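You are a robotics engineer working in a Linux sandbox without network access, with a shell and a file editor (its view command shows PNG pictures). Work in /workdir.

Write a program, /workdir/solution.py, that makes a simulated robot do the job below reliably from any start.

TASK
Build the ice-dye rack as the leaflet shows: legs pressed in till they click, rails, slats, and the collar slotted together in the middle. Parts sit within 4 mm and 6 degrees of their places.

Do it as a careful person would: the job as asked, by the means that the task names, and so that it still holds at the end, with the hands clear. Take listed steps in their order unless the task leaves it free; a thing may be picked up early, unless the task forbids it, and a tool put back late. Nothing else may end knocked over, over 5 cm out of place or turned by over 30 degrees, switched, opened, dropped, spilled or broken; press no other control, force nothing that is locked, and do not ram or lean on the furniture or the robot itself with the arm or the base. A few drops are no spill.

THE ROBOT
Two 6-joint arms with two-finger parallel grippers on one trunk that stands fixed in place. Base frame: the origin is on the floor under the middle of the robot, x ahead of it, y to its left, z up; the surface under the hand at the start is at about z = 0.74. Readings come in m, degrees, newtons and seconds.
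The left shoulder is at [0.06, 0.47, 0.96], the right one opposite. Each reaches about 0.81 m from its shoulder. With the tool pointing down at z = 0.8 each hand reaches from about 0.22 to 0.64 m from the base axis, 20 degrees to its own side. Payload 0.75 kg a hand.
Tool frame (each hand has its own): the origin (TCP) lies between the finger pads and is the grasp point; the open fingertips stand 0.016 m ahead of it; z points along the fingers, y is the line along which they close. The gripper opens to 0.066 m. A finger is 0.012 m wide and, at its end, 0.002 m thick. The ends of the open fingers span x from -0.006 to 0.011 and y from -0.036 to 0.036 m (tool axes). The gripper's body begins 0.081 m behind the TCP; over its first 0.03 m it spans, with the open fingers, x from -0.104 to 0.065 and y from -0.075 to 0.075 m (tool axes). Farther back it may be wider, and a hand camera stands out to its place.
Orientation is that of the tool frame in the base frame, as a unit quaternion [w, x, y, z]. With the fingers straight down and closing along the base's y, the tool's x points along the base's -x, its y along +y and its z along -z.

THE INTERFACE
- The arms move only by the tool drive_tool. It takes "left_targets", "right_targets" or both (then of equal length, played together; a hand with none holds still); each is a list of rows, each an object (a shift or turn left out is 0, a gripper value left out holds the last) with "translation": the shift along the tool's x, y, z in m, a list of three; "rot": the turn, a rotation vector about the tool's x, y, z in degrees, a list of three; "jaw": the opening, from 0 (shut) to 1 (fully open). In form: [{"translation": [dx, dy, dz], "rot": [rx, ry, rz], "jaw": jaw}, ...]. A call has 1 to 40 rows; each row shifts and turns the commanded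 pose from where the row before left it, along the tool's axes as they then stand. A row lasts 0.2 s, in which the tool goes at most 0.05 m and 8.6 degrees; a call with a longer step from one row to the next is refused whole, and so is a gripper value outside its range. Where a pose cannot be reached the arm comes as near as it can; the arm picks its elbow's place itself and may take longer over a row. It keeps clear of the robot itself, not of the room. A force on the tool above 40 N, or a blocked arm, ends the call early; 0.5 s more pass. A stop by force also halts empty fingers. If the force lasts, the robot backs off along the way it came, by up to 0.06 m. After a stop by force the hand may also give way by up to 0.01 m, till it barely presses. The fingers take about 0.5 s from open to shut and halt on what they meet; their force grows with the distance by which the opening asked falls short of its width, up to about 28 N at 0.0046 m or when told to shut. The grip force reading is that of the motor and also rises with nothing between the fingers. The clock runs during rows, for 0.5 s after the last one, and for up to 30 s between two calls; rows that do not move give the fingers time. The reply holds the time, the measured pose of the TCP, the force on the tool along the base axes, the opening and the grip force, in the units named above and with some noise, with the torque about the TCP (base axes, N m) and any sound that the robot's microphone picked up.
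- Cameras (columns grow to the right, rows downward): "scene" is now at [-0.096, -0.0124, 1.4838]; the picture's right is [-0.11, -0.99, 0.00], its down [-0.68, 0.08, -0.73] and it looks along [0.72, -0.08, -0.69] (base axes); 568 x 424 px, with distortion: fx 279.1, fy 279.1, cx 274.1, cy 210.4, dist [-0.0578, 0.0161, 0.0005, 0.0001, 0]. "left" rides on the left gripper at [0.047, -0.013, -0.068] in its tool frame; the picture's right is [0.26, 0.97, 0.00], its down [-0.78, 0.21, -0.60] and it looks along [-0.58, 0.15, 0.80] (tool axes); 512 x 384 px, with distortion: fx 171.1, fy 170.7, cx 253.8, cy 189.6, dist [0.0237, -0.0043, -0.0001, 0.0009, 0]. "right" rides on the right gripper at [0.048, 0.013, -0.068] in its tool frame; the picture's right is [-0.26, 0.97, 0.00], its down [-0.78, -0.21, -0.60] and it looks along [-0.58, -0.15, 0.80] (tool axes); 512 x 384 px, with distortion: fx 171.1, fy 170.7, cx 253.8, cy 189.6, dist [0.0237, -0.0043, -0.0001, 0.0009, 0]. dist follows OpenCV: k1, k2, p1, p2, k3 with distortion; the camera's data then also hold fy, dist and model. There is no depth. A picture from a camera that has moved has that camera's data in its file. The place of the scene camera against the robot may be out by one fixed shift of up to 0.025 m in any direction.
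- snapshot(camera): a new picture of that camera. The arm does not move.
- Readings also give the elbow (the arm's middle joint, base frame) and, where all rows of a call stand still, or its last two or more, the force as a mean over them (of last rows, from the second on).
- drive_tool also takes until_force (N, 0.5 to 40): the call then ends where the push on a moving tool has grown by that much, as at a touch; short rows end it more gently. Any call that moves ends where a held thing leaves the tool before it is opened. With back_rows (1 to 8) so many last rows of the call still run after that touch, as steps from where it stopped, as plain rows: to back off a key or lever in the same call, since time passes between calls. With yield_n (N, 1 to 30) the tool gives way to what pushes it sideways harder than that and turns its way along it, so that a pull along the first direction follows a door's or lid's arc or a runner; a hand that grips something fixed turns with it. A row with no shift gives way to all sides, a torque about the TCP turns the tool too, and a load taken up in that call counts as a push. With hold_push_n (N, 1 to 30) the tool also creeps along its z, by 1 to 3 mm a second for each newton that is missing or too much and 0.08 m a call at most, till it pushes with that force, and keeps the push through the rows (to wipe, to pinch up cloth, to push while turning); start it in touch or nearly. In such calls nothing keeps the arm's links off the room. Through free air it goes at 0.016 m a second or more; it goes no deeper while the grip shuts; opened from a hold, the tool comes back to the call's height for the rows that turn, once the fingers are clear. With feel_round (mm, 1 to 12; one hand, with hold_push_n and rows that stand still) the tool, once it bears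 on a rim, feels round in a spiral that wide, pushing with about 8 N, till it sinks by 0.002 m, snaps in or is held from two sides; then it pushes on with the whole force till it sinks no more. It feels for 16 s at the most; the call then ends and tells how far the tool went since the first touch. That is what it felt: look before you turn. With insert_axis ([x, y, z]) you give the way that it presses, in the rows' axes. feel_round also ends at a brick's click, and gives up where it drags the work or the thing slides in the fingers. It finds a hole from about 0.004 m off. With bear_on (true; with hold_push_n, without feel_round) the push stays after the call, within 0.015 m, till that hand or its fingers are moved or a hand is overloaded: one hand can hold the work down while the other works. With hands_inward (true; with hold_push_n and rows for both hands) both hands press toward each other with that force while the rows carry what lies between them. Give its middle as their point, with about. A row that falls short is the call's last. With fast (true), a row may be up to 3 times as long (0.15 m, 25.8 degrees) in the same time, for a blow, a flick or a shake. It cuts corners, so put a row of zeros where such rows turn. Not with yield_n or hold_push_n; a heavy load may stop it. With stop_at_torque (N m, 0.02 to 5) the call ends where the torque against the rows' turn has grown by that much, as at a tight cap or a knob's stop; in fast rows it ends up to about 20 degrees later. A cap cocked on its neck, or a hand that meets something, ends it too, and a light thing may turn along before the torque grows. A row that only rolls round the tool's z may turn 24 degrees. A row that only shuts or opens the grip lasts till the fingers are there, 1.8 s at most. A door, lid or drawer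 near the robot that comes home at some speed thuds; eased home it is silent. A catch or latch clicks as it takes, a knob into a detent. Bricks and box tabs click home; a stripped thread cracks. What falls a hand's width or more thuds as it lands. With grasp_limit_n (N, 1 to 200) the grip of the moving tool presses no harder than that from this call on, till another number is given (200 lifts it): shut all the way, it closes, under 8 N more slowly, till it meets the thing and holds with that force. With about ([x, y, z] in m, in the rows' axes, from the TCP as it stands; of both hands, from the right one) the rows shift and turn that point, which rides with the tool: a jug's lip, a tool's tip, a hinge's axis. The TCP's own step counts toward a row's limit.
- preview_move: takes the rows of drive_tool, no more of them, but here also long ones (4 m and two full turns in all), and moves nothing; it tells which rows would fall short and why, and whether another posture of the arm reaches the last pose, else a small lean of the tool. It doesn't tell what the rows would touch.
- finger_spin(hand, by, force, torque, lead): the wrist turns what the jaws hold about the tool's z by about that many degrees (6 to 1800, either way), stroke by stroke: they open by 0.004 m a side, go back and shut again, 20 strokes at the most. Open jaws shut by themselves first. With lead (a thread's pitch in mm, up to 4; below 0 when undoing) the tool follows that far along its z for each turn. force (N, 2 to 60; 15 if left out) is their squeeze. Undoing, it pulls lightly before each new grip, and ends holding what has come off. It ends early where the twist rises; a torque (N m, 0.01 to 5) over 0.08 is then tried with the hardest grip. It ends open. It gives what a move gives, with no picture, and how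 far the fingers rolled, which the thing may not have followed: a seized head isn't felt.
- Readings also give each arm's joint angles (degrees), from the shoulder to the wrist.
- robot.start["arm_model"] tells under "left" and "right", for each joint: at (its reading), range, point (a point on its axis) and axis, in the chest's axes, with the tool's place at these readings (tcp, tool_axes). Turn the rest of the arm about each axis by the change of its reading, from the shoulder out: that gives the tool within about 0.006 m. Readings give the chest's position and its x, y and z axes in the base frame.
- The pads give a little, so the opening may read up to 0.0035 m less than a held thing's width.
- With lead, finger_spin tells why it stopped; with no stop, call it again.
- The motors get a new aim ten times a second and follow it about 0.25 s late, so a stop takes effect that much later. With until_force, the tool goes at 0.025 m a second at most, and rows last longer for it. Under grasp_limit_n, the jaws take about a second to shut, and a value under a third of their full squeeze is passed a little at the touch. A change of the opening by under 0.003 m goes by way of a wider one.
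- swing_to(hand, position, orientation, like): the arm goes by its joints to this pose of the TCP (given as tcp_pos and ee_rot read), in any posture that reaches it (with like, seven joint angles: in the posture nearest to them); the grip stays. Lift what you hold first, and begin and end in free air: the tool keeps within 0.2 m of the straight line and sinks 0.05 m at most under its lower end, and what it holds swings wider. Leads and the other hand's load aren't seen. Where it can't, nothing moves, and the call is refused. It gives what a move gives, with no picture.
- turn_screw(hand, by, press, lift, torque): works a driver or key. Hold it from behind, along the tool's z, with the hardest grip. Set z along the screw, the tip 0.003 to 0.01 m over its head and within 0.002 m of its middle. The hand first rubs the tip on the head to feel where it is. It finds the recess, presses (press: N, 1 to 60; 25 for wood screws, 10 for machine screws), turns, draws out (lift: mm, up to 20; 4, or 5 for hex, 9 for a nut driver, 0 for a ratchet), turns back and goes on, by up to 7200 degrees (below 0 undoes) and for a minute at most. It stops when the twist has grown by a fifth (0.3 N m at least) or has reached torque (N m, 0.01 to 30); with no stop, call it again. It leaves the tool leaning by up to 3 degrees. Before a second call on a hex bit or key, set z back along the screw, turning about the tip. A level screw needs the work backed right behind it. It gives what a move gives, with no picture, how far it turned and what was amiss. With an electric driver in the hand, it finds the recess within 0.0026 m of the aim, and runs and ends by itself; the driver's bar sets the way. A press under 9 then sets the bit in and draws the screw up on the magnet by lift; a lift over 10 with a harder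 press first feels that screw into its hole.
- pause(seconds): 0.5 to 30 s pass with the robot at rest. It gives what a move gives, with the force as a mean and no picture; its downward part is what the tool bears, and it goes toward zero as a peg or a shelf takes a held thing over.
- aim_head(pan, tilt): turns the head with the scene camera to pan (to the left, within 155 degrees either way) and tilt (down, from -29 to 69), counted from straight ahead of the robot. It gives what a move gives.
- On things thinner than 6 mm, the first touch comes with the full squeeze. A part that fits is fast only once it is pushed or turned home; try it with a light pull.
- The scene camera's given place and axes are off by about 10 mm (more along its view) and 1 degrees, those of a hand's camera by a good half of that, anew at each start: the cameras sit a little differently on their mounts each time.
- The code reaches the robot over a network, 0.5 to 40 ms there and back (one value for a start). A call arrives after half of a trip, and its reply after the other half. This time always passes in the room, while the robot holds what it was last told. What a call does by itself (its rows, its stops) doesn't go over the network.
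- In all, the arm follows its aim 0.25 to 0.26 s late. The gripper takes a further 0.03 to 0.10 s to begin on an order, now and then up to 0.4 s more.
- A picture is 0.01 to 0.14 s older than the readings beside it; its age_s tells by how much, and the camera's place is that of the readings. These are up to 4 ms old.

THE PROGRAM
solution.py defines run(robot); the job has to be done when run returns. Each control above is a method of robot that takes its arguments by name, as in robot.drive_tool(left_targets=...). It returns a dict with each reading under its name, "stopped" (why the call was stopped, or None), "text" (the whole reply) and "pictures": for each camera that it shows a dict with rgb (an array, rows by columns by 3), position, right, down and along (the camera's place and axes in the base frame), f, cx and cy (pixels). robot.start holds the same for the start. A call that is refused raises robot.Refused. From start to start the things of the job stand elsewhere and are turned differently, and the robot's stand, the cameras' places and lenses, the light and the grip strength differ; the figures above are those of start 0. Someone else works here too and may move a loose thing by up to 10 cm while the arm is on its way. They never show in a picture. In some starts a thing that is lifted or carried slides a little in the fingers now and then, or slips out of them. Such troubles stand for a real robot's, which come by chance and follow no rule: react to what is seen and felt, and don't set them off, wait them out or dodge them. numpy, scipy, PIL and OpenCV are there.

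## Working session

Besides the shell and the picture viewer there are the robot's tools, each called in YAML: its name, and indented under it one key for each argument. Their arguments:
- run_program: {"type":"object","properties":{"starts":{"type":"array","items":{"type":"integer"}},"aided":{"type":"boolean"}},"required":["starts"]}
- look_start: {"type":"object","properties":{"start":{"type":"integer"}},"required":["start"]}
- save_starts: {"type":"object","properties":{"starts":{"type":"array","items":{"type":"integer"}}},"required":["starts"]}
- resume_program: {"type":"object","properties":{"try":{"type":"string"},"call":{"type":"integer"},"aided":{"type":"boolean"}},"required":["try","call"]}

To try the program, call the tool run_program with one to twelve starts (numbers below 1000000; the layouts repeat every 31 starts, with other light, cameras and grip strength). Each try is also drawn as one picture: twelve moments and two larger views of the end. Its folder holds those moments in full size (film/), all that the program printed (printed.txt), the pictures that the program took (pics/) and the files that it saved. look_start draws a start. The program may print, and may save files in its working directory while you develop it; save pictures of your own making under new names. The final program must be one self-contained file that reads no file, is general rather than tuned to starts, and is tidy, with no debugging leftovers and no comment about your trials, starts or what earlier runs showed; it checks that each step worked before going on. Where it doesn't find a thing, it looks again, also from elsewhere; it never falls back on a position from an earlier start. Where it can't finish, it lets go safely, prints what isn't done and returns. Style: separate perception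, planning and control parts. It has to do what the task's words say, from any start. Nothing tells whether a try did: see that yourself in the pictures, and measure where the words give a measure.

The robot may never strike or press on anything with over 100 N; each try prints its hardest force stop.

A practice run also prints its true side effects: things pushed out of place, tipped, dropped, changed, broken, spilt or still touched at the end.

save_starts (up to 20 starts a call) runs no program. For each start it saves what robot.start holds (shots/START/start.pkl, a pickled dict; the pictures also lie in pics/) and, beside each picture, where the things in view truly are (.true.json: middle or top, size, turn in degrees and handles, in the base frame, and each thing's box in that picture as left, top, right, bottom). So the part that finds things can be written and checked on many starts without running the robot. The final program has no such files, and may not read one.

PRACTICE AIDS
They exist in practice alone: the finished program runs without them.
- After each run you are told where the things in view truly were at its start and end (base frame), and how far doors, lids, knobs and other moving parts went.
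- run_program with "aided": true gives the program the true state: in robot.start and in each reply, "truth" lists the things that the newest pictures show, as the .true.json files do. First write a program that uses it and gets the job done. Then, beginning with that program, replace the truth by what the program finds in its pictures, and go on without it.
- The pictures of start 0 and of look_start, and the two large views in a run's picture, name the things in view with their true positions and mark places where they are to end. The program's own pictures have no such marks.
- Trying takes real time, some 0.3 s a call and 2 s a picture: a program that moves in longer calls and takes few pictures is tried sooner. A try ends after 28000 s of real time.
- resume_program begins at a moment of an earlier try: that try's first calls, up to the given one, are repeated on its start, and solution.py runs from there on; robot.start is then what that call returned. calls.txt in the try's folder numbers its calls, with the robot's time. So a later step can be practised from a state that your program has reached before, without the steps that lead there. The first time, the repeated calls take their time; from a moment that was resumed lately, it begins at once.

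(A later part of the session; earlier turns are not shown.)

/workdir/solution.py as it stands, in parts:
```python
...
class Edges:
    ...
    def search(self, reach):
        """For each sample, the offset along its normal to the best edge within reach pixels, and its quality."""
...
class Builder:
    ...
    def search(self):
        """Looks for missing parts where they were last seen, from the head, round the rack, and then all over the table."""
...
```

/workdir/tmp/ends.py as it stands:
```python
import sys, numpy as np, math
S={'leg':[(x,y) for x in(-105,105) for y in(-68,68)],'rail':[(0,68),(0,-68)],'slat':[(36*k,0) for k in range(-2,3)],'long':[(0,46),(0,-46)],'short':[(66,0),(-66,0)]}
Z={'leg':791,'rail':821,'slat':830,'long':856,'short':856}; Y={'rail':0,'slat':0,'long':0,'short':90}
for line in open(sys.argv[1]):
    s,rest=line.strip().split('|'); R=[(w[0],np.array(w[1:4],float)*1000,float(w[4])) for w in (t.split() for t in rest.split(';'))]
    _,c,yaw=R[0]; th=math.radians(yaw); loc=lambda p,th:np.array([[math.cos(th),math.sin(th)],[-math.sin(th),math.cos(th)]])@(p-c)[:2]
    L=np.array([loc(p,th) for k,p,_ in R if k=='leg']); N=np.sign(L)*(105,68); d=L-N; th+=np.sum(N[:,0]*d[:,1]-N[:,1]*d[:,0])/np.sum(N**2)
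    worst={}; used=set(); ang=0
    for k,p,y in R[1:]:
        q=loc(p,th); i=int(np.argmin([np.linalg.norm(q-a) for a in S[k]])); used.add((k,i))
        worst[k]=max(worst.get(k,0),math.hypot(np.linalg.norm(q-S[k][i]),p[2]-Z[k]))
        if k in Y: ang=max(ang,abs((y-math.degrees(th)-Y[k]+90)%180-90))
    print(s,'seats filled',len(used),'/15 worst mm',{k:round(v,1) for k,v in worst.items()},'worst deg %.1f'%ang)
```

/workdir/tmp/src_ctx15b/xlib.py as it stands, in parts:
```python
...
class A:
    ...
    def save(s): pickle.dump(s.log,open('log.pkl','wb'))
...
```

```bash
cd /workdir; cat > tmp/ends042.txt <<'EOF'
1032|pan .478 -.135 .761 -90;rail .547 -.135 .821 90;rail .41 -.135 .821 -90;slat .478 -.063 .83 -90;slat .478 -.135 .83 90;slat .478 -.172 .83 90;slat .479 -.207 .83 90;slat .479 -.099 .83 90;long .524 -.136 .856 90;short .479 -.201 .856 179;long .432 -.135 .856 -90;short .478 -.069 .856 180;leg .41 -.24 .791 0;leg .546 -.24 .791 0;leg .546 -.03 .791 0;leg .41 -.03 .791 0
1035|pan .431 -.037 .761 -90;rail .364 -.037 .821 -90;rail .5 -.037 .821 -90;slat .431 -.001 .83 -90;slat .433 .035 .83 -90;slat .432 -.037 .83 -90;slat .432 -.073 .83 -90;slat .432 -.109 .83 90;long .386 -.037 .856 -90;short .432 -.103 .856 0;long .478 -.037 .856 90;short .433 .029 .856 180;leg .364 .069 .791 0;leg .363 -.141 .791 0;leg .5 .068 .791 0;leg .499 -.142 .791 0
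1038|pan .432 -.102 .761 -90;rail .501 -.101 .821 -90;rail .365 -.102 .821 90;slat .43 -.03 .83 -89;slat .431 -.066 .83 -90;slat .432 -.102 .83 90;slat .433 -.138 .83 90;slat .433 -.174 .83 90;long .386 -.102 .856 -89;short .431 -.036 .856 -180;long .478 -.102 .856 -89;short .433 -.168 .856 -180;leg .365 -.207 .791 0;leg .363 .003 .791 0;leg .501 -.206 .791 0;leg .499 .004 .791 0
1041|pan .485 -.087 .761 -91;rail .553 -.087 .821 -91;rail .417 -.086 .821 -91;slat .487 -.015 .83 -91;slat .487 -.051 .83 -90;slat .485 -.087 .83 90;slat .483 -.123 .83 90;slat .484 -.159 .83 89;long .439 -.085 .856 -91;short .484 -.151 .856 179;long .531 -.087 .856 89;short .486 -.02 .856 -1;leg .554 .017 .791 0;leg .551 -.193 .791 0;leg .418 .02 .791 0;leg .415 -.19 .791 0
1044|pan .439 -.162 .761 -5;rail .433 -.229 .821 175;rail .444 -.094 .821 -5;slat .403 -.158 .83 175;slat .475 -.165 .83 175;slat .439 -.161 .83 175;slat .51 -.168 .83 -5;slat .367 -.155 .83 175;long .443 -.116 .856 174;short .373 -.155 .856 -95;long .434 -.208 .856 174;short .505 -.168 .856 -95;leg .34 -.085 .791 0;leg .537 -.239 .791 0;leg .55 -.103 .791 0;leg .328 -.22 .791 0
1047|pan .38 -.038 .761 -91;rail .447 -.039 .821 -91;rail .312 -.038 .821 -91;slat .379 -.075 .83 -91;slat .381 .034 .83 -91;slat .381 -.002 .83 -91;slat .379 -.038 .83 -91;slat .378 -.11 .83 89;long .333 -.037 .856 88;short .382 .027 .856 -1;long .425 -.04 .856 88;short .377 -.104 .856 178;leg .45 .065 .791 0;leg .445 -.145 .791 0;leg .309 -.142 .791 0;leg .314 .068 .791 0
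1050|pan .477 -.049 .761 -176;rail .483 -.118 .821 4;rail .472 .018 .821 -176;slat .55 -.044 .83 -176;slat .513 -.046 .83 -176;slat .478 -.051 .83 -176;slat .442 -.053 .83 -175;slat .406 -.056 .83 -176;long .48 -.095 .856 -176;short .543 -.045 .856 -86;long .473 -.003 .856 -176;short .411 -.054 .856 -86;leg .377 -.125 .791 0;leg .587 -.109 .791 0;leg .367 .01 .791 0;leg .576 .026 .791 0
1053|pan .38 -.037 .761 -90;rail .449 -.038 .821 90;rail .313 -.037 .821 -90;slat .381 -.073 .83 90;slat .381 .034 .83 -90;slat .378 -.038 .83 -90;slat .38 -.002 .83 -90;slat .38 -.109 .83 -90;long .334 -.036 .856 -90;short .381 -.102 .856 180;long .426 -.036 .856 91;short .38 .03 .856 0;leg .312 -.142 .791 0;leg .448 .068 .791 0;leg .312 .068 .791 0;leg .448 -.142 .791 0
1056|pan .468 .048 .761 178;rail .467 -.02 .821 178;rail .471 .116 .821 -1;slat .433 .05 .83 178;slat .541 .049 .83 -1;slat .469 .049 .83 -2;slat .397 .051 .83 179;slat .505 .048 .83 178;long .469 .093 .856 -1;short .402 .048 .856 88;long .466 .001 .856 178;short .534 .045 .856 -92;leg .361 -.017 .791 0;leg .571 -.022 .791 0;leg .365 .119 .791 0
1059|pan .465 -.053 .761 -101;rail .532 -.066 .821 78;rail .398 -.04 .821 79;slat .452 -.124 .83 -101;slat .48 .017 .83 79;slat .465 -.053 .83 -101;slat .458 -.088 .83 -101;slat .472 -.018 .83 -101;long .421 -.044 .856 -101;short .453 -.117 .856 169;long .511 -.061 .856 -101;short .479 .012 .856 -11;leg .419 .064 .791 0;leg .511 -.169 .791 0;leg .378 -.142 .791 0;leg .553 .037 .791 0
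EOF
python3 tmp/ends.py tmp/ends042.txt
cd runs/042_start1056; python3 - <<'E'
import glob,re,os
from PIL import Image,ImageDraw
F=sorted(glob.glob('film/*.png')); print(F)
W=Image.new('RGB',(3*520,2*400))
for i,f in enumerate([F[k] for k in (3,4,5,6,8,11)]):
    im=Image.open(f).convert('RGB'); w,h=im.size; im=im.crop((int(w*.25),int(h*.27),int(w*.72),int(h*.75))).resize((520,400),Image.LANCZOS); ImageDraw.Draw(im).text((3,3),f,fill='yellow'); W.paste(im,(i%3*520,i//3*400))
W.save('/workdir/tmp/m.png')
E
```

```text
1032 seats filled 15 /15 worst mm {'rail': 1.0, 'slat': 1.0, 'long': 1.0, 'short': 1.0, 'leg': 0} worst deg 1.0
1035 seats filled 15 /15 worst mm {'rail': 1.1, 'slat': 1.6, 'long': 1.0, 'short': 1.6, 'leg': 0.9} worst deg 0.3
1038 seats filled 15 /15 worst mm {'rail': 1.2, 'slat': 1.4, 'long': 0.4, 'short': 0.4, 'leg': 0.6} worst deg 0.5
1041 seats filled 15 /15 worst mm {'rail': 1.1, 'slat': 1.4, 'long': 1.2, 'short': 2.0, 'leg': 1.2} worst deg 1.0
1044 seats filled 15 /15 worst mm {'rail': 1.1, 'slat': 1.0, 'long': 0.9, 'short': 1.1, 'leg': 0.7} worst deg 0.9
1047 seats filled 15 /15 worst mm {'rail': 1.6, 'slat': 1.0, 'long': 1.4, 'short': 1.5, 'leg': 0.8} worst deg 0.7
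1050 seats filled 15 /15 worst mm {'rail': 1.4, 'slat': 2.2, 'long': 0.5, 'short': 1.1, 'leg': 1.0} worst deg 0.6
1053 seats filled 15 /15 worst mm {'rail': 1.4, 'slat': 2.2, 'long': 1.0, 'short': 1.4, 'leg': 0} worst deg 1.0
1056 seats filled 14 /15 worst mm {'rail': 1.2, 'slat': 3.1, 'long': 1.3, 'short': 1.8, 'leg': 0.8} worst deg 0.5
1059 seats filled 15 /15 worst mm {'rail': 0.6, 'slat': 1.3, 'long': 1.4, 'short': 1.3, 'leg': 0.8} worst deg 0.6
['film/00_0s.png', 'film/01_29s.png', 'film/02_72s.png', 'film/03_94s.png', 'film/04_136s.png', 'film/05_171s.png', 'film/06_236s.png', 'film/07_295s.png', 'film/08_407s.png', 'film/09_507s.png', 'film/10_660s.png', 'film/11_718s.png']
```

View /workdir/tmp/m.png

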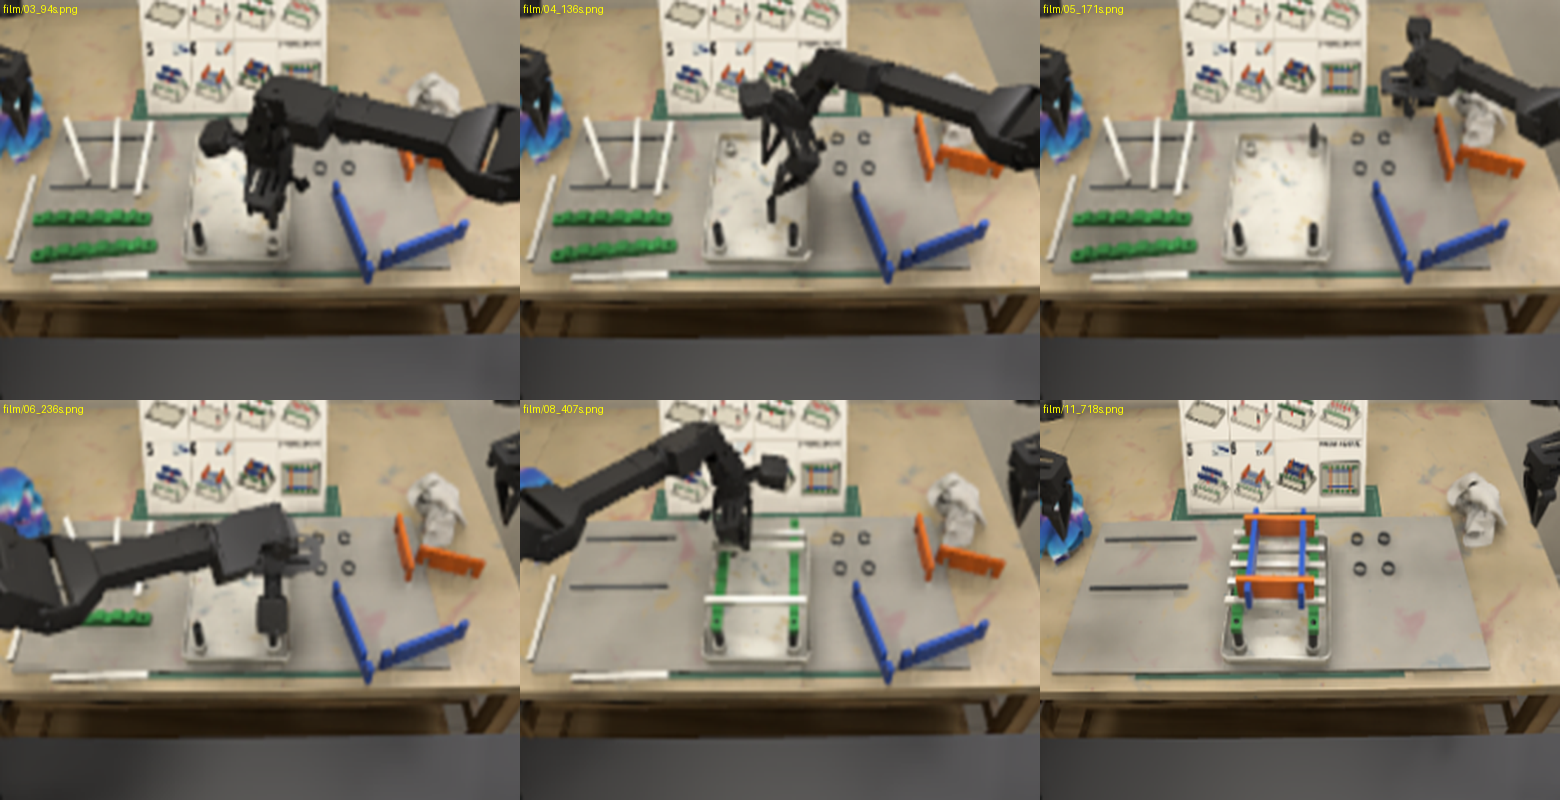

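```bash
cd /workdir/runs/042_start1056; python3 - <<'E'
import glob,re,os
from PIL import Image,ImageDraw
C=[l.split() for l in open('calls.txt')]
S=[float(c[1]) for c in C if c[3]=='snapshot']
P=sorted((p for p in glob.glob('pics/*.png') if not p.startswith('pics/000')),key=lambda p:int(re.search(r'\d+',p)[0]))
sel=[(p,t) for p,t in zip(P,S) if 205<t<236][:6]
W=Image.new('RGB',(3*400,2*300))
for i,(p,t) in enumerate(sel):
    im=Image.open(p).convert('RGB').resize((400,300)); ImageDraw.Draw(im).text((3,3),f'{p} {t}',fill='yellow'); W.paste(im,(i%3*400,i//3*300))
W.save('/workdir/tmp/m.png')
E
cd /workdir; cmp solution.py tmp/final_041.py && echo same
```

```text
same
```

View /workdir/tmp/m.png

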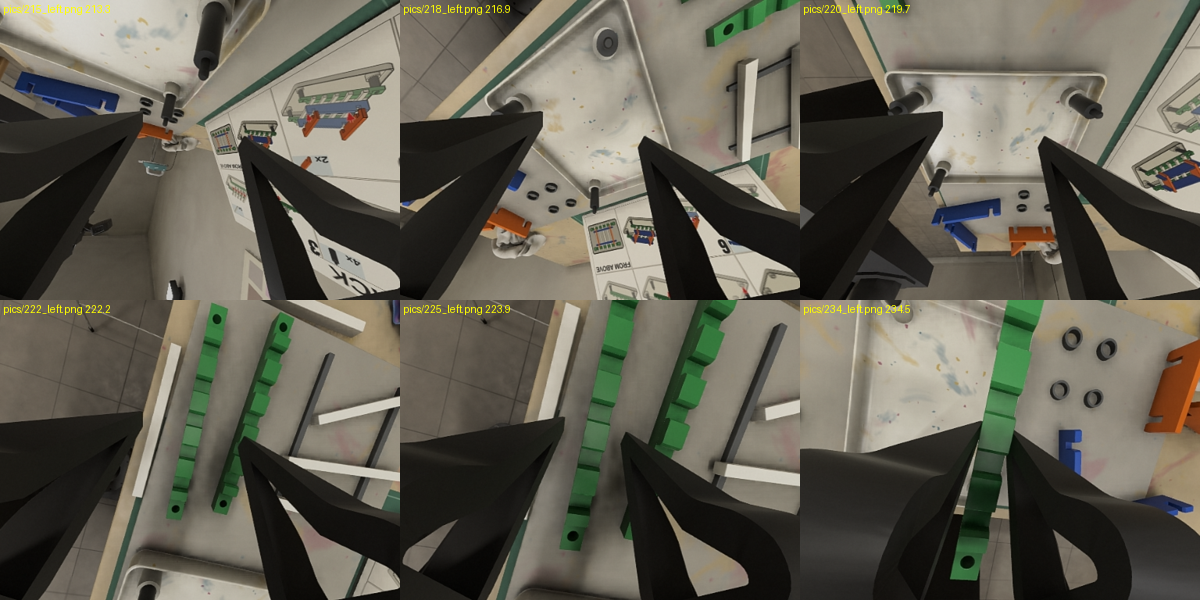

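run_program:
  starts: [1064,1067,1070,1073,1076,1079,1082,1085,1088,1091]
  aided: false

```text
start 1064: the program ran to its end; ended at 1140 s after 999 calls; force stops 0; side effects: none; picture: runs/043_start1064/film.png
truly, at the start (base frame, m): drip pan middle [0.439, -0.035, 0.761], turned 2.0 degrees; notched rail middle [0.367, 0.29, 0.76], turned -90.0 degrees; notched rail middle [0.328, 0.226, 0.76], turned 88.0 degrees; rack slat middle [0.488, 0.446, 0.753], turned 90.0 degrees; rack slat middle [0.574, 0.249, 0.761], turned -98.0 degrees; rack slat middle [0.557, 0.295, 0.761], turned -90.0 degrees; rack slat middle [0.484, 0.131, 0.755], turned 97.0 degrees; rack slat middle [0.419, 0.258, 0.755], turned -164.0 degrees; long collar wall middle [0.398, -0.182, 0.769], turned 176.0 degrees; short collar wall middle [0.472, -0.286, 0.769], turned -179.0 degrees; long collar wall middle [0.476, -0.439, 0.76], turned -171.0 degrees; short collar wall middle [0.565, -0.323, 0.769], turned 5.0 degrees; rack leg middle [0.651, 0.091, 0.781], turned -54.0 degrees; rack leg middle [0.348, -0.321, 0.781], turned 125.0 degrees; rack leg middle [0.557, -0.197, 0.781], turned -69.0 degrees; rack leg middle [0.611, -0.043, 0.781], turned 117.0 degrees
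truly, at the end (base frame, m): drip pan middle [0.44, -0.034, 0.761], turned 2.0 degrees; notched rail middle [0.437, 0.033, 0.821], turned -178.0 degrees; notched rail middle [0.442, -0.102, 0.821], turned 2.0 degrees; rack slat middle [0.511, -0.031, 0.83], turned -178.0 degrees; rack slat middle [0.404, -0.035, 0.83], turned -178.0 degrees; rack slat middle [0.368, -0.037, 0.83], turned -178.0 degrees; rack slat middle [0.475, -0.031, 0.83], turned 2.0 degrees; rack slat middle [0.439, -0.034, 0.83], turned 2.0 degrees; long collar wall middle [0.443, -0.081, 0.856], turned 2.0 degrees; short collar wall middle [0.508, -0.033, 0.856], turned 92.0 degrees; long collar wall middle [0.44, 0.011, 0.856], turned 1.0 degrees; short collar wall middle [0.375, -0.037, 0.856], turned 92.0 degrees; rack leg middle [0.548, -0.098, 0.791], turned -142.0 degrees; rack leg middle [0.338, -0.106, 0.791], turned 141.0 degrees; rack leg middle [0.332, 0.03, 0.791], turned -38.0 degrees; rack leg middle [0.542, 0.038, 0.791], turned 78.0 degrees
A slat does not seem to sit well; doing it over.
A slat does not seem to sit well; doing it over.
A slat does not seem to sit well; doing it over.
A slat does not seem to sit well; doing it over.
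A long wall does not seem to sit well; doing it over.
A long wall does not seem to sit well; doing it over.
A long wall does not seem to sit well; doing it over.
The rack is built.

start 1067: the program ran to its end; ended at 749 s after 662 calls; force stops 0; side effects: none; picture: runs/043_start1067/film.png
truly, at the start (base frame, m): drip pan middle [0.464, -0.116, 0.761], turned 173.0 degrees; notched rail middle [0.317, 0.19, 0.76], turned -90.0 degrees; notched rail middle [0.372, 0.19, 0.76], turned -90.0 degrees; rack slat middle [0.508, 0.285, 0.761], turned -90.0 degrees; rack slat middle [0.508, 0.24, 0.761], turned -90.0 degrees; rack slat middle [0.508, 0.195, 0.761], turned -90.0 degrees; rack slat middle [0.508, 0.15, 0.761], turned -90.0 degrees; rack slat middle [0.508, 0.105, 0.761], turned -90.0 degrees; long collar wall middle [0.324, -0.456, 0.769], turned 83.0 degrees; short collar wall middle [0.617, -0.383, 0.769], turned -175.0 degrees; long collar wall middle [0.393, -0.36, 0.769], turned -90.0 degrees; short collar wall middle [0.436, -0.53, 0.745], turned 169.0 degrees; rack leg middle [0.29, -0.026, 0.781], turned -133.0 degrees; rack leg middle [0.538, -0.26, 0.781], turned -88.0 degrees; rack leg middle [0.265, -0.196, 0.772], turned -13.0 degrees; rack leg middle [0.429, -0.418, 0.781], turned -106.0 degrees
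truly, at the end (base frame, m): drip pan middle [0.43, -0.062, 0.761], turned 172.0 degrees; notched rail middle [0.422, -0.129, 0.821], turned 172.0 degrees; notched rail middle [0.44, 0.005, 0.821], turned -8.0 degrees; rack slat middle [0.467, -0.069, 0.83], turned 172.0 degrees; rack slat middle [0.36, -0.051, 0.83], turned 172.0 degrees; rack slat middle [0.502, -0.073, 0.83], turned 172.0 degrees; rack slat middle [0.431, -0.063, 0.83], turned 172.0 degrees; rack slat middle [0.395, -0.057, 0.83], turned 173.0 degrees; long collar wall middle [0.425, -0.107, 0.856], turned -9.0 degrees; short collar wall middle [0.366, -0.051, 0.856], turned -98.0 degrees; long collar wall middle [0.438, -0.016, 0.856], turned -9.0 degrees; short collar wall middle [0.497, -0.071, 0.856], turned -98.0 degrees; rack leg middle [0.336, 0.02, 0.791], turned 175.0 degrees; rack leg middle [0.544, -0.009, 0.791], turned -127.0 degrees; rack leg middle [0.317, -0.115, 0.791], turned -69.0 degrees; tie-dyed t-shirt middle [0.627, 0.447, 0.772], its own corners (two of the hem, then the upper outer ends) [[0.623, 0.526, 0.741], [0.631, 0.454, 0.741], [0.529, 0.398, 0.741], [0.704, 0.502, 0.741]], the middle of its top edge [0.604, 0.363, 0.745], 21% lying open
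The rack is built.

start 1070: the program ran to its end; ended at 652 s after 600 calls; force stops 0; side effects: none; picture: runs/043_start1070/film.png
truly, at the start (base frame, m): drip pan middle [0.527, 0.015, 0.761], turned -90.0 degrees; notched rail middle [0.367, 0.29, 0.76], turned -90.0 degrees; notched rail middle [0.427, 0.374, 0.76], turned -89.0 degrees; rack slat middle [0.642, 0.415, 0.755], turned -90.0 degrees; rack slat middle [0.557, 0.34, 0.761], turned -90.0 degrees; rack slat middle [0.557, 0.295, 0.761], turned -90.0 degrees; rack slat middle [0.308, 0.348, 0.746], turned 3.0 degrees; rack slat middle [0.557, 0.205, 0.761], turned -90.0 degrees; long collar wall middle [0.362, -0.09, 0.769], turned 73.0 degrees; short collar wall middle [0.548, -0.357, 0.769], turned -101.0 degrees; long collar wall middle [0.384, -0.349, 0.769], turned -89.0 degrees; short collar wall middle [0.654, -0.352, 0.769], turned 3.0 degrees; rack leg middle [0.694, -0.278, 0.772], turned 114.0 degrees; rack leg middle [0.582, -0.171, 0.781], turned 42.0 degrees; rack leg middle [0.332, -0.23, 0.781], turned 61.0 degrees; rack leg middle [0.504, -0.38, 0.781], turned -98.0 degrees
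truly, at the end (base frame, m): drip pan middle [0.435, 0.013, 0.761], turned -91.0 degrees; notched rail middle [0.503, 0.012, 0.821], turned -91.0 degrees; notched rail middle [0.367, 0.014, 0.821], turned -91.0 degrees; rack slat middle [0.436, 0.049, 0.83], turned -91.0 degrees; rack slat middle [0.433, -0.023, 0.83], turned -91.0 degrees; rack slat middle [0.434, 0.013, 0.83], turned -91.0 degrees; rack slat middle [0.434, -0.059, 0.83], turned -91.0 degrees; rack slat middle [0.436, 0.085, 0.83], turned -91.0 degrees; long collar wall middle [0.48, 0.012, 0.856], turned -91.0 degrees; short collar wall middle [0.436, 0.079, 0.856], turned -1.0 degrees; long collar wall middle [0.388, 0.014, 0.856], turned -91.0 degrees; short collar wall middle [0.433, -0.053, 0.856], turned -1.0 degrees; rack leg middle [0.501, -0.093, 0.791], turned 173.0 degrees; rack leg middle [0.368, 0.119, 0.791], turned 58.0 degrees; rack leg middle [0.504, 0.117, 0.791], turned -109.0 degrees; rack leg middle [0.365, -0.091, 0.791], turned -69.0 degrees
The rack is built.

start 1073: the program ran to its end; ended at 732 s after 647 calls; force stops 0; side effects: none; picture: runs/043_start1073/film.png
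truly, at the start (base frame, m): drip pan middle [0.527, -0.035, 0.761], turned -90.0 degrees; notched rail middle [0.367, 0.24, 0.76], turned -90.0 degrees; notched rail middle [0.422, 0.24, 0.76], turned -90.0 degrees; rack slat middle [0.574, 0.363, 0.755], turned 5.0 degrees; rack slat middle [0.557, 0.29, 0.761], turned -90.0 degrees; rack slat middle [0.557, 0.245, 0.761], turned -90.0 degrees; rack slat middle [0.557, 0.2, 0.761], turned -90.0 degrees; rack slat middle [0.557, 0.155, 0.761], turned -90.0 degrees; long collar wall middle [0.343, -0.324, 0.769], turned 86.0 degrees; short collar wall middle [0.505, -0.503, 0.76], turned -18.0 degrees; long collar wall middle [0.419, -0.197, 0.769], turned 6.0 degrees; short collar wall middle [0.567, -0.4, 0.769], turned -180.0 degrees; rack leg middle [0.472, -0.312, 0.781], turned 70.0 degrees; rack leg middle [0.707, -0.302, 0.749], turned -90.0 degrees; rack leg middle [0.655, -0.136, 0.781], turned -149.0 degrees; rack leg middle [0.391, -0.278, 0.781], turned -168.0 degrees
truly, at the end (base frame, m): drip pan middle [0.431, -0.037, 0.761], turned -91.0 degrees; notched rail middle [0.362, -0.036, 0.821], turned 89.0 degrees; notched rail middle [0.499, -0.037, 0.821], turned -91.0 degrees; rack slat middle [0.433, 0.035, 0.83], turned 89.0 degrees; rack slat middle [0.431, -0.001, 0.83], turned -91.0 degrees; rack slat middle [0.432, -0.036, 0.83], turned -90.0 degrees; rack slat middle [0.432, -0.072, 0.83], turned -91.0 degrees; rack slat middle [0.431, -0.108, 0.83], turned 89.0 degrees; long collar wall middle [0.478, -0.036, 0.856], turned -90.0 degrees; short collar wall middle [0.432, 0.031, 0.856], turned 179.0 degrees; long collar wall middle [0.386, -0.035, 0.856], turned 90.0 degrees; short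 collar wall middle [0.432, -0.101, 0.856], turned 179.0 degrees; rack leg middle [0.364, 0.069, 0.791], turned 151.0 degrees; rack leg middle [0.498, -0.142, 0.791], turned 26.0 degrees; rack leg middle [0.362, -0.141, 0.791], turned 75.0 degrees; rack leg middle [0.5, 0.068, 0.791], turned 72.0 degrees
A slat does not seem to sit well; doing it over.
The rack is built.

start 1076: the program ran to its end; ended at 755 s after 653 calls; force stops 0; side effects: none; picture: runs/043_start1076/film.png
truly, at the start (base frame, m): drip pan middle [0.527, 0.015, 0.761], turned -90.0 degrees; notched rail middle [0.33, 0.252, 0.76], turned -100.0 degrees; notched rail middle [0.424, 0.388, 0.76], turned -93.0 degrees; rack slat middle [0.557, 0.385, 0.761], turned -90.0 degrees; rack slat middle [0.557, 0.34, 0.761], turned -90.0 degrees; rack slat middle [0.557, 0.295, 0.761], turned -90.0 degrees; rack slat middle [0.384, 0.324, 0.755], turned -1.0 degrees; rack slat middle [0.557, 0.205, 0.761], turned -90.0 degrees; long collar wall middle [0.377, -0.26, 0.769], turned -90.0 degrees; short collar wall middle [0.567, -0.29, 0.769], turned 180.0 degrees; long collar wall middle [0.351, -0.044, 0.769], turned -60.0 degrees; short collar wall middle [0.457, -0.268, 0.769], turned 102.0 degrees; rack leg middle [0.658, -0.154, 0.781], turned -156.0 degrees; rack leg middle [0.628, -0.257, 0.781], turned 114.0 degrees; rack leg middle [0.588, -0.382, 0.781], turned -75.0 degrees; rack leg middle [0.404, -0.376, 0.781], turned 100.0 degrees
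truly, at the end (base frame, m): drip pan middle [0.431, -0.003, 0.761], turned -91.0 degrees; notched rail middle [0.499, -0.004, 0.821], turned 89.0 degrees; notched rail middle [0.363, -0.003, 0.821], turned -91.0 degrees; rack slat middle [0.431, 0.032, 0.83], turned 90.0 degrees; rack slat middle [0.432, 0.068, 0.83], turned -90.0 degrees; rack slat middle [0.431, -0.003, 0.83], turned -90.0 degrees; rack slat middle [0.43, -0.076, 0.83], turned -90.0 degrees; rack slat middle [0.43, -0.04, 0.83], turned -90.0 degrees; long collar wall middle [0.477, -0.004, 0.856], turned -91.0 degrees; short collar wall middle [0.432, 0.062, 0.856], turned 179.0 degrees; long collar wall middle [0.385, -0.002, 0.856], turned -91.0 degrees; short collar wall middle [0.429, -0.068, 0.856], turned 179.0 degrees; rack leg middle [0.5, 0.101, 0.791], turned -113.0 degrees; rack leg middle [0.497, -0.109, 0.791], turned 8.0 degrees; rack leg middle [0.361, -0.108, 0.791], turned -39.0 degrees; rack leg middle [0.364, 0.102, 0.791], turned -154.0 degrees
The rack is built.

start 1079: the program ran to its end; ended at 776 s after 697 calls; force stops 0; side effects: none; picture: runs/043_start1079/film.png
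truly, at the start (base frame, m): drip pan middle [0.477, -0.085, 0.761], turned -90.0 degrees; notched rail middle [0.31, 0.112, 0.76], turned -82.0 degrees; notched rail middle [0.372, 0.19, 0.76], turned -90.0 degrees; rack slat middle [0.507, 0.285, 0.761], turned -90.0 degrees; rack slat middle [0.507, 0.24, 0.761], turned -90.0 degrees; rack slat middle [0.507, 0.195, 0.761], turned -90.0 degrees; rack slat middle [0.507, 0.15, 0.761], turned -90.0 degrees; rack slat middle [0.507, 0.105, 0.761], turned -90.0 degrees; long collar wall middle [0.439, -0.411, 0.769], turned 1.0 degrees; short collar wall middle [0.283, -0.189, 0.769], turned 93.0 degrees; long collar wall middle [0.285, -0.449, 0.769], turned 84.0 degrees; short collar wall middle [0.641, -0.374, 0.767], turned 173.0 degrees; rack leg middle [0.595, -0.276, 0.781], turned 105.0 degrees; rack leg middle [0.494, -0.529, 0.749], turned -177.0 degrees; rack leg middle [0.434, -0.311, 0.781], turned 86.0 degrees; rack leg middle [0.324, -0.325, 0.781], turned 164.0 degrees
truly, at the end (base frame, m): drip pan middle [0.401, -0.077, 0.761], turned -92.0 degrees; notched rail middle [0.333, -0.075, 0.821], turned 88.0 degrees; notched rail middle [0.469, -0.079, 0.821], turned 88.0 degrees; rack slat middle [0.403, -0.005, 0.83], turned -92.0 degrees; rack slat middle [0.404, -0.041, 0.83], turned -92.0 degrees; rack slat middle [0.4, -0.077, 0.83], turned -92.0 degrees; rack slat middle [0.401, -0.113, 0.83], turned 88.0 degrees; rack slat middle [0.399, -0.149, 0.83], turned 88.0 degrees; long collar wall middle [0.447, -0.079, 0.856], turned 88.0 degrees; short collar wall middle [0.399, -0.142, 0.856], turned -2.0 degrees; long collar wall middle [0.355, -0.075, 0.856], turned 88.0 degrees; short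 collar wall middle [0.404, -0.011, 0.856], turned 178.0 degrees; rack leg middle [0.336, 0.031, 0.791], turned 162.0 degrees; rack leg middle [0.465, -0.184, 0.791], turned 1.0 degrees; rack leg middle [0.472, 0.026, 0.791], turned 54.0 degrees; rack leg middle [0.329, -0.179, 0.791], turned 177.0 degrees
A slat does not seem to sit well; doing it over.
The rack is built.

start 1082: the program ran to its end; ended at 658 s after 608 calls; force stops 0; side effects: none; picture: runs/043_start1082/film.png
truly, at the start (base frame, m): drip pan middle [0.477, 0.015, 0.761], turned -90.0 degrees; notched rail middle [0.326, 0.332, 0.76], turned 90.0 degrees; notched rail middle [0.372, 0.29, 0.76], turned -90.0 degrees; rack slat middle [0.507, 0.385, 0.761], turned -90.0 degrees; rack slat middle [0.507, 0.34, 0.761], turned -90.0 degrees; rack slat middle [0.507, 0.295, 0.761], turned -90.0 degrees; rack slat middle [0.493, 0.253, 0.761], turned -88.0 degrees; rack slat middle [0.512, 0.194, 0.759], turned 102.0 degrees; long collar wall middle [0.337, -0.372, 0.769], turned -102.0 degrees; short collar wall middle [0.495, -0.317, 0.769], turned -149.0 degrees; long collar wall middle [0.443, -0.185, 0.769], turned -10.0 degrees; short collar wall middle [0.664, -0.284, 0.745], turned -83.0 degrees; rack leg middle [0.451, -0.442, 0.772], turned 169.0 degrees; rack leg middle [0.335, -0.244, 0.781], turned 59.0 degrees; rack leg middle [0.616, -0.015, 0.781], turned -105.0 degrees; rack leg middle [0.307, -0.075, 0.781], turned -150.0 degrees
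truly, at the end (base frame, m): drip pan middle [0.382, -0.004, 0.761], turned -89.0 degrees; notched rail middle [0.451, -0.003, 0.821], turned -89.0 degrees; notched rail middle [0.315, -0.005, 0.821], turned -89.0 degrees; rack slat middle [0.384, -0.076, 0.83], turned 91.0 degrees; rack slat middle [0.383, -0.04, 0.83], turned 91.0 degrees; rack slat middle [0.382, 0.032, 0.83], turned -89.0 degrees; rack slat middle [0.382, -0.004, 0.83], turned -89.0 degrees; rack slat middle [0.381, 0.068, 0.83], turned 91.0 degrees; long collar wall middle [0.428, -0.004, 0.856], turned 91.0 degrees; short collar wall middle [0.382, 0.062, 0.856], turned 1.0 degrees; long collar wall middle [0.336, -0.005, 0.856], turned 91.0 degrees; short collar wall middle [0.383, -0.071, 0.856], turned 0.0 degrees; rack leg middle [0.448, 0.102, 0.791], turned 20.0 degrees; rack leg middle [0.315, -0.11, 0.791], turned 76.0 degrees; rack leg middle [0.451, -0.108, 0.791], turned 166.0 degrees; rack leg middle [0.312, 0.1, 0.791], turned 75.0 degrees
The rack is built.

start 1085: the program ran to its end; ended at 948 s after 794 calls; force stops 0; side effects: none; picture: runs/043_start1085/film.png
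truly, at the start (base frame, m): drip pan middle [0.485, -0.026, 0.761], turned 173.0 degrees; notched rail middle [0.367, 0.29, 0.76], turned -90.0 degrees; notched rail middle [0.422, 0.29, 0.76], turned -90.0 degrees; rack slat middle [0.569, 0.39, 0.761], turned -89.0 degrees; rack slat middle [0.306, 0.323, 0.746], turned 0.0 degrees; rack slat middle [0.607, 0.301, 0.761], turned -98.0 degrees; rack slat middle [0.557, 0.25, 0.761], turned -90.0 degrees; rack slat middle [0.557, 0.205, 0.761], turned -90.0 degrees; long collar wall middle [0.349, -0.276, 0.769], turned -110.0 degrees; short collar wall middle [0.569, -0.274, 0.769], turned 177.0 degrees; long collar wall middle [0.54, -0.422, 0.767], turned 99.0 degrees; short collar wall middle [0.708, -0.292, 0.749], turned -76.0 degrees; rack leg middle [0.619, 0.166, 0.781], turned 78.0 degrees; rack leg middle [0.412, -0.318, 0.781], turned 144.0 degrees; rack leg middle [0.561, 0.151, 0.781], turned -79.0 degrees; rack leg middle [0.309, -0.143, 0.772], turned 95.0 degrees
truly, at the end (base frame, m): drip pan middle [0.486, -0.025, 0.761], turned 173.0 degrees; notched rail middle [0.478, -0.092, 0.821], turned 173.0 degrees; notched rail middle [0.495, 0.043, 0.821], turned 173.0 degrees; rack slat middle [0.451, -0.019, 0.83], turned 173.0 degrees; rack slat middle [0.523, -0.029, 0.83], turned 173.0 degrees; rack slat middle [0.487, -0.022, 0.83], turned 173.0 degrees; rack slat middle [0.415, -0.016, 0.83], turned 173.0 degrees; rack slat middle [0.558, -0.034, 0.83], turned 173.0 degrees; long collar wall middle [0.481, -0.071, 0.856], turned -7.0 degrees; short collar wall middle [0.421, -0.016, 0.856], turned -97.0 degrees; long collar wall middle [0.492, 0.021, 0.856], turned -7.0 degrees;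 short collar wall middle [0.552, -0.033, 0.856], turned -97.0 degrees; rack leg middle [0.39, 0.055, 0.791], turned 72.0 degrees; rack leg middle [0.582, -0.105, 0.791], turned 108.0 degrees; rack leg middle [0.373, -0.08, 0.791], turned 89.0 degrees; bandana middle [0.686, -0.46, 0.765], its own corners [[0.665, -0.48, 0.741], [0.592, -0.407, 0.747], [0.672, -0.509, 0.765], [0.808, -0.466, 0.741]], 17% lying open
A slat does not seem to sit well; doing it over.
A slat has slipped out of the fingers; looking for it.
A slat does not seem to sit well; doing it over.
A slat does not seem to sit well; doing it over.
A long wall does not seem to sit well; doing it over.
A long wall does not seem to sit well; doing it over.
The rack is built.

start 1088: the program ran to its end; ended at 804 s after 659 calls; force stops 0; side effects: none; picture: runs/043_start1088/film.png
truly, at the start (base frame, m): drip pan middle [0.478, -0.035, 0.761], turned -90.0 degrees; notched rail middle [0.31, 0.287, 0.76], turned 86.0 degrees; notched rail middle [0.372, 0.24, 0.76], turned -90.0 degrees; rack slat middle [0.507, 0.335, 0.761], turned -90.0 degrees; rack slat middle [0.507, 0.29, 0.761], turned -90.0 degrees; rack slat middle [0.507, 0.245, 0.761], turned -90.0 degrees; rack slat middle [0.507, 0.2, 0.761], turned -90.0 degrees; rack slat middle [0.507, 0.155, 0.761], turned -90.0 degrees; long collar wall middle [0.332, -0.011, 0.769], turned 90.0 degrees; short collar wall middle [0.586, -0.349, 0.769], turned -155.0 degrees; long collar wall middle [0.363, -0.353, 0.769], turned -64.0 degrees; short collar wall middle [0.474, -0.406, 0.769], turned -70.0 degrees; rack leg middle [0.546, -0.429, 0.781], turned 169.0 degrees; rack leg middle [0.292, 0.005, 0.781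], turned 145.0 degrees; rack leg middle [0.341, -0.221, 0.781], turned 4.0 degrees; rack leg middle [0.716, -0.285, 0.772], turned -81.0 degrees
truly, at the end (base frame, m): drip pan middle [0.382, -0.026, 0.761], turned -91.0 degrees; notched rail middle [0.451, -0.026, 0.821], turned -91.0 degrees; notched rail middle [0.314, -0.024, 0.821], turned -91.0 degrees; rack slat middle [0.382, -0.061, 0.83], turned 89.0 degrees; rack slat middle [0.383, 0.048, 0.83], turned -91.0 degrees; rack slat middle [0.383, -0.025, 0.83], turned -91.0 degrees; rack slat middle [0.382, 0.011, 0.83], turned -91.0 degrees; rack slat middle [0.381, -0.097, 0.83], turned -91.0 degrees; long collar wall middle [0.336, -0.025, 0.856], turned 89.0 degrees; short collar wall middle [0.382, -0.091, 0.856], turned 179.0 degrees; long collar wall middle [0.428, -0.025, 0.856], turned 90.0 degrees; short collar wall middle [0.382, 0.041, 0.856], turned -1.0 degrees; rack leg middle [0.316, 0.08, 0.791], turned -157.0 degrees; rack leg middle [0.452, 0.079, 0.791], turned -156.0 degrees; rack leg middle [0.313, -0.13, 0.791], turned 18.0 degrees; rack leg middle [0.449, -0.131, 0.791], turned -23.0 degrees
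The rack is built.

start 1091: the program ran to its end; ended at 594 s after 491 calls; force stops 0; side effects: none; picture: runs/043_start1091/film.png
truly, at the start (base frame, m): drip pan middle [0.528, -0.135, 0.761], turned -90.0 degrees; notched rail middle [0.367, 0.14, 0.76], turned -90.0 degrees; notched rail middle [0.422, 0.14, 0.76], turned -90.0 degrees; rack slat middle [0.557, 0.235, 0.761], turned -90.0 degrees; rack slat middle [0.628, 0.182, 0.76], turned -92.0 degrees; rack slat middle [0.557, 0.145, 0.761], turned -90.0 degrees; rack slat middle [0.557, 0.1, 0.761], turned -90.0 degrees; rack slat middle [0.657, -0.071, 0.755], turned 173.0 degrees; long collar wall middle [0.378, -0.41, 0.769], turned -90.0 degrees; short collar wall middle [0.668, -0.261, 0.769], turned 91.0 degrees; long collar wall middle [0.44, -0.378, 0.769], turned 93.0 degrees; short collar wall middle [0.568, -0.5, 0.769], turned -180.0 degrees; rack leg middle [0.309, -0.287, 0.772], turned 69.0 degrees; rack leg middle [0.311, -0.172, 0.772], turned 47.0 degrees; rack leg middle [0.671, -0.473, 0.781], turned -42.0 degrees; rack leg middle [0.47, -0.503, 0.781], turned 28.0 degrees
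truly, at the end (base frame, m): drip pan middle [0.45, -0.137, 0.761], turned -91.0 degrees; notched rail middle [0.518, -0.137, 0.821], turned -91.0 degrees; notched rail middle [0.383, -0.135, 0.821], turned -91.0 degrees; rack slat middle [0.451, -0.1, 0.83], turned 89.0 degrees; rack slat middle [0.449, -0.208, 0.83], turned 89.0 degrees; rack slat middle [0.45, -0.137, 0.83], turned 89.0 degrees; rack slat middle [0.45, -0.172, 0.83], turned 90.0 degrees; rack slat middle [0.657, -0.071, 0.755], turned 172.0 degrees; long collar wall middle [0.377, -0.41, 0.769], turned -90.0 degrees; short collar wall middle [0.668, -0.261, 0.769], turned 91.0 degrees; long collar wall middle [0.44, -0.378, 0.769], turned 93.0 degrees; short collar wall middle [0.567, -0.5, 0.769], turned -180.0 degrees; rack leg middle [0.381, -0.241, 0.791], turned 55.0 degrees; rack leg middle [0.519, -0.033, 0.791], turned 114.0 degrees; rack leg middle [0.517, -0.243, 0.791], turned -13.0 degrees; rack leg middle [0.383, -0.031, 0.791], turned 88.0 degrees
A slat does not seem to sit well; doing it over.
Not done: 1 x slat, 2 x long wall, 2 x short wall
```

```bash
cd /workdir && ls runs | tail -25 && ls runs/043_start1091 && cat runs/043_start1091/printed.txt | tail -20 && wc -l src/*.py solution.py
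```

```text
039_start1018
039_start1021
039_start1024
039_start1027
040_start1012
042_start1032
042_start1035
042_start1038
042_start1041
042_start1044
042_start1047
042_start1050
042_start1053
042_start1056
042_start1059
043_start1064
043_start1067
043_start1070
043_start1073
043_start1076
043_start1079
043_start1082
043_start1085
043_start1088
043_start1091
calls.txt
film
film.png
pics
printed.txt
solution.py
A slat does not seem to sit well; doing it over.
Not done: 1 x slat, 2 x long wall, 2 x short wall
   129 src/a_geom.py
   299 src/b_shapes.py
   127 src/c_kin.py
   231 src/d_view.py
   222 src/e_belief.py
   545 src/f_sight.py
   543 src/g_plan.py
   137 src/h_control.py
   324 src/i_skills.py
   318 src/j_job.py
    50 src/xlib.py
    31 src/xlib2.py
    17 src/y_faults.py
   120 src/z_debug.py
  2875 solution.py
  5968 total
```

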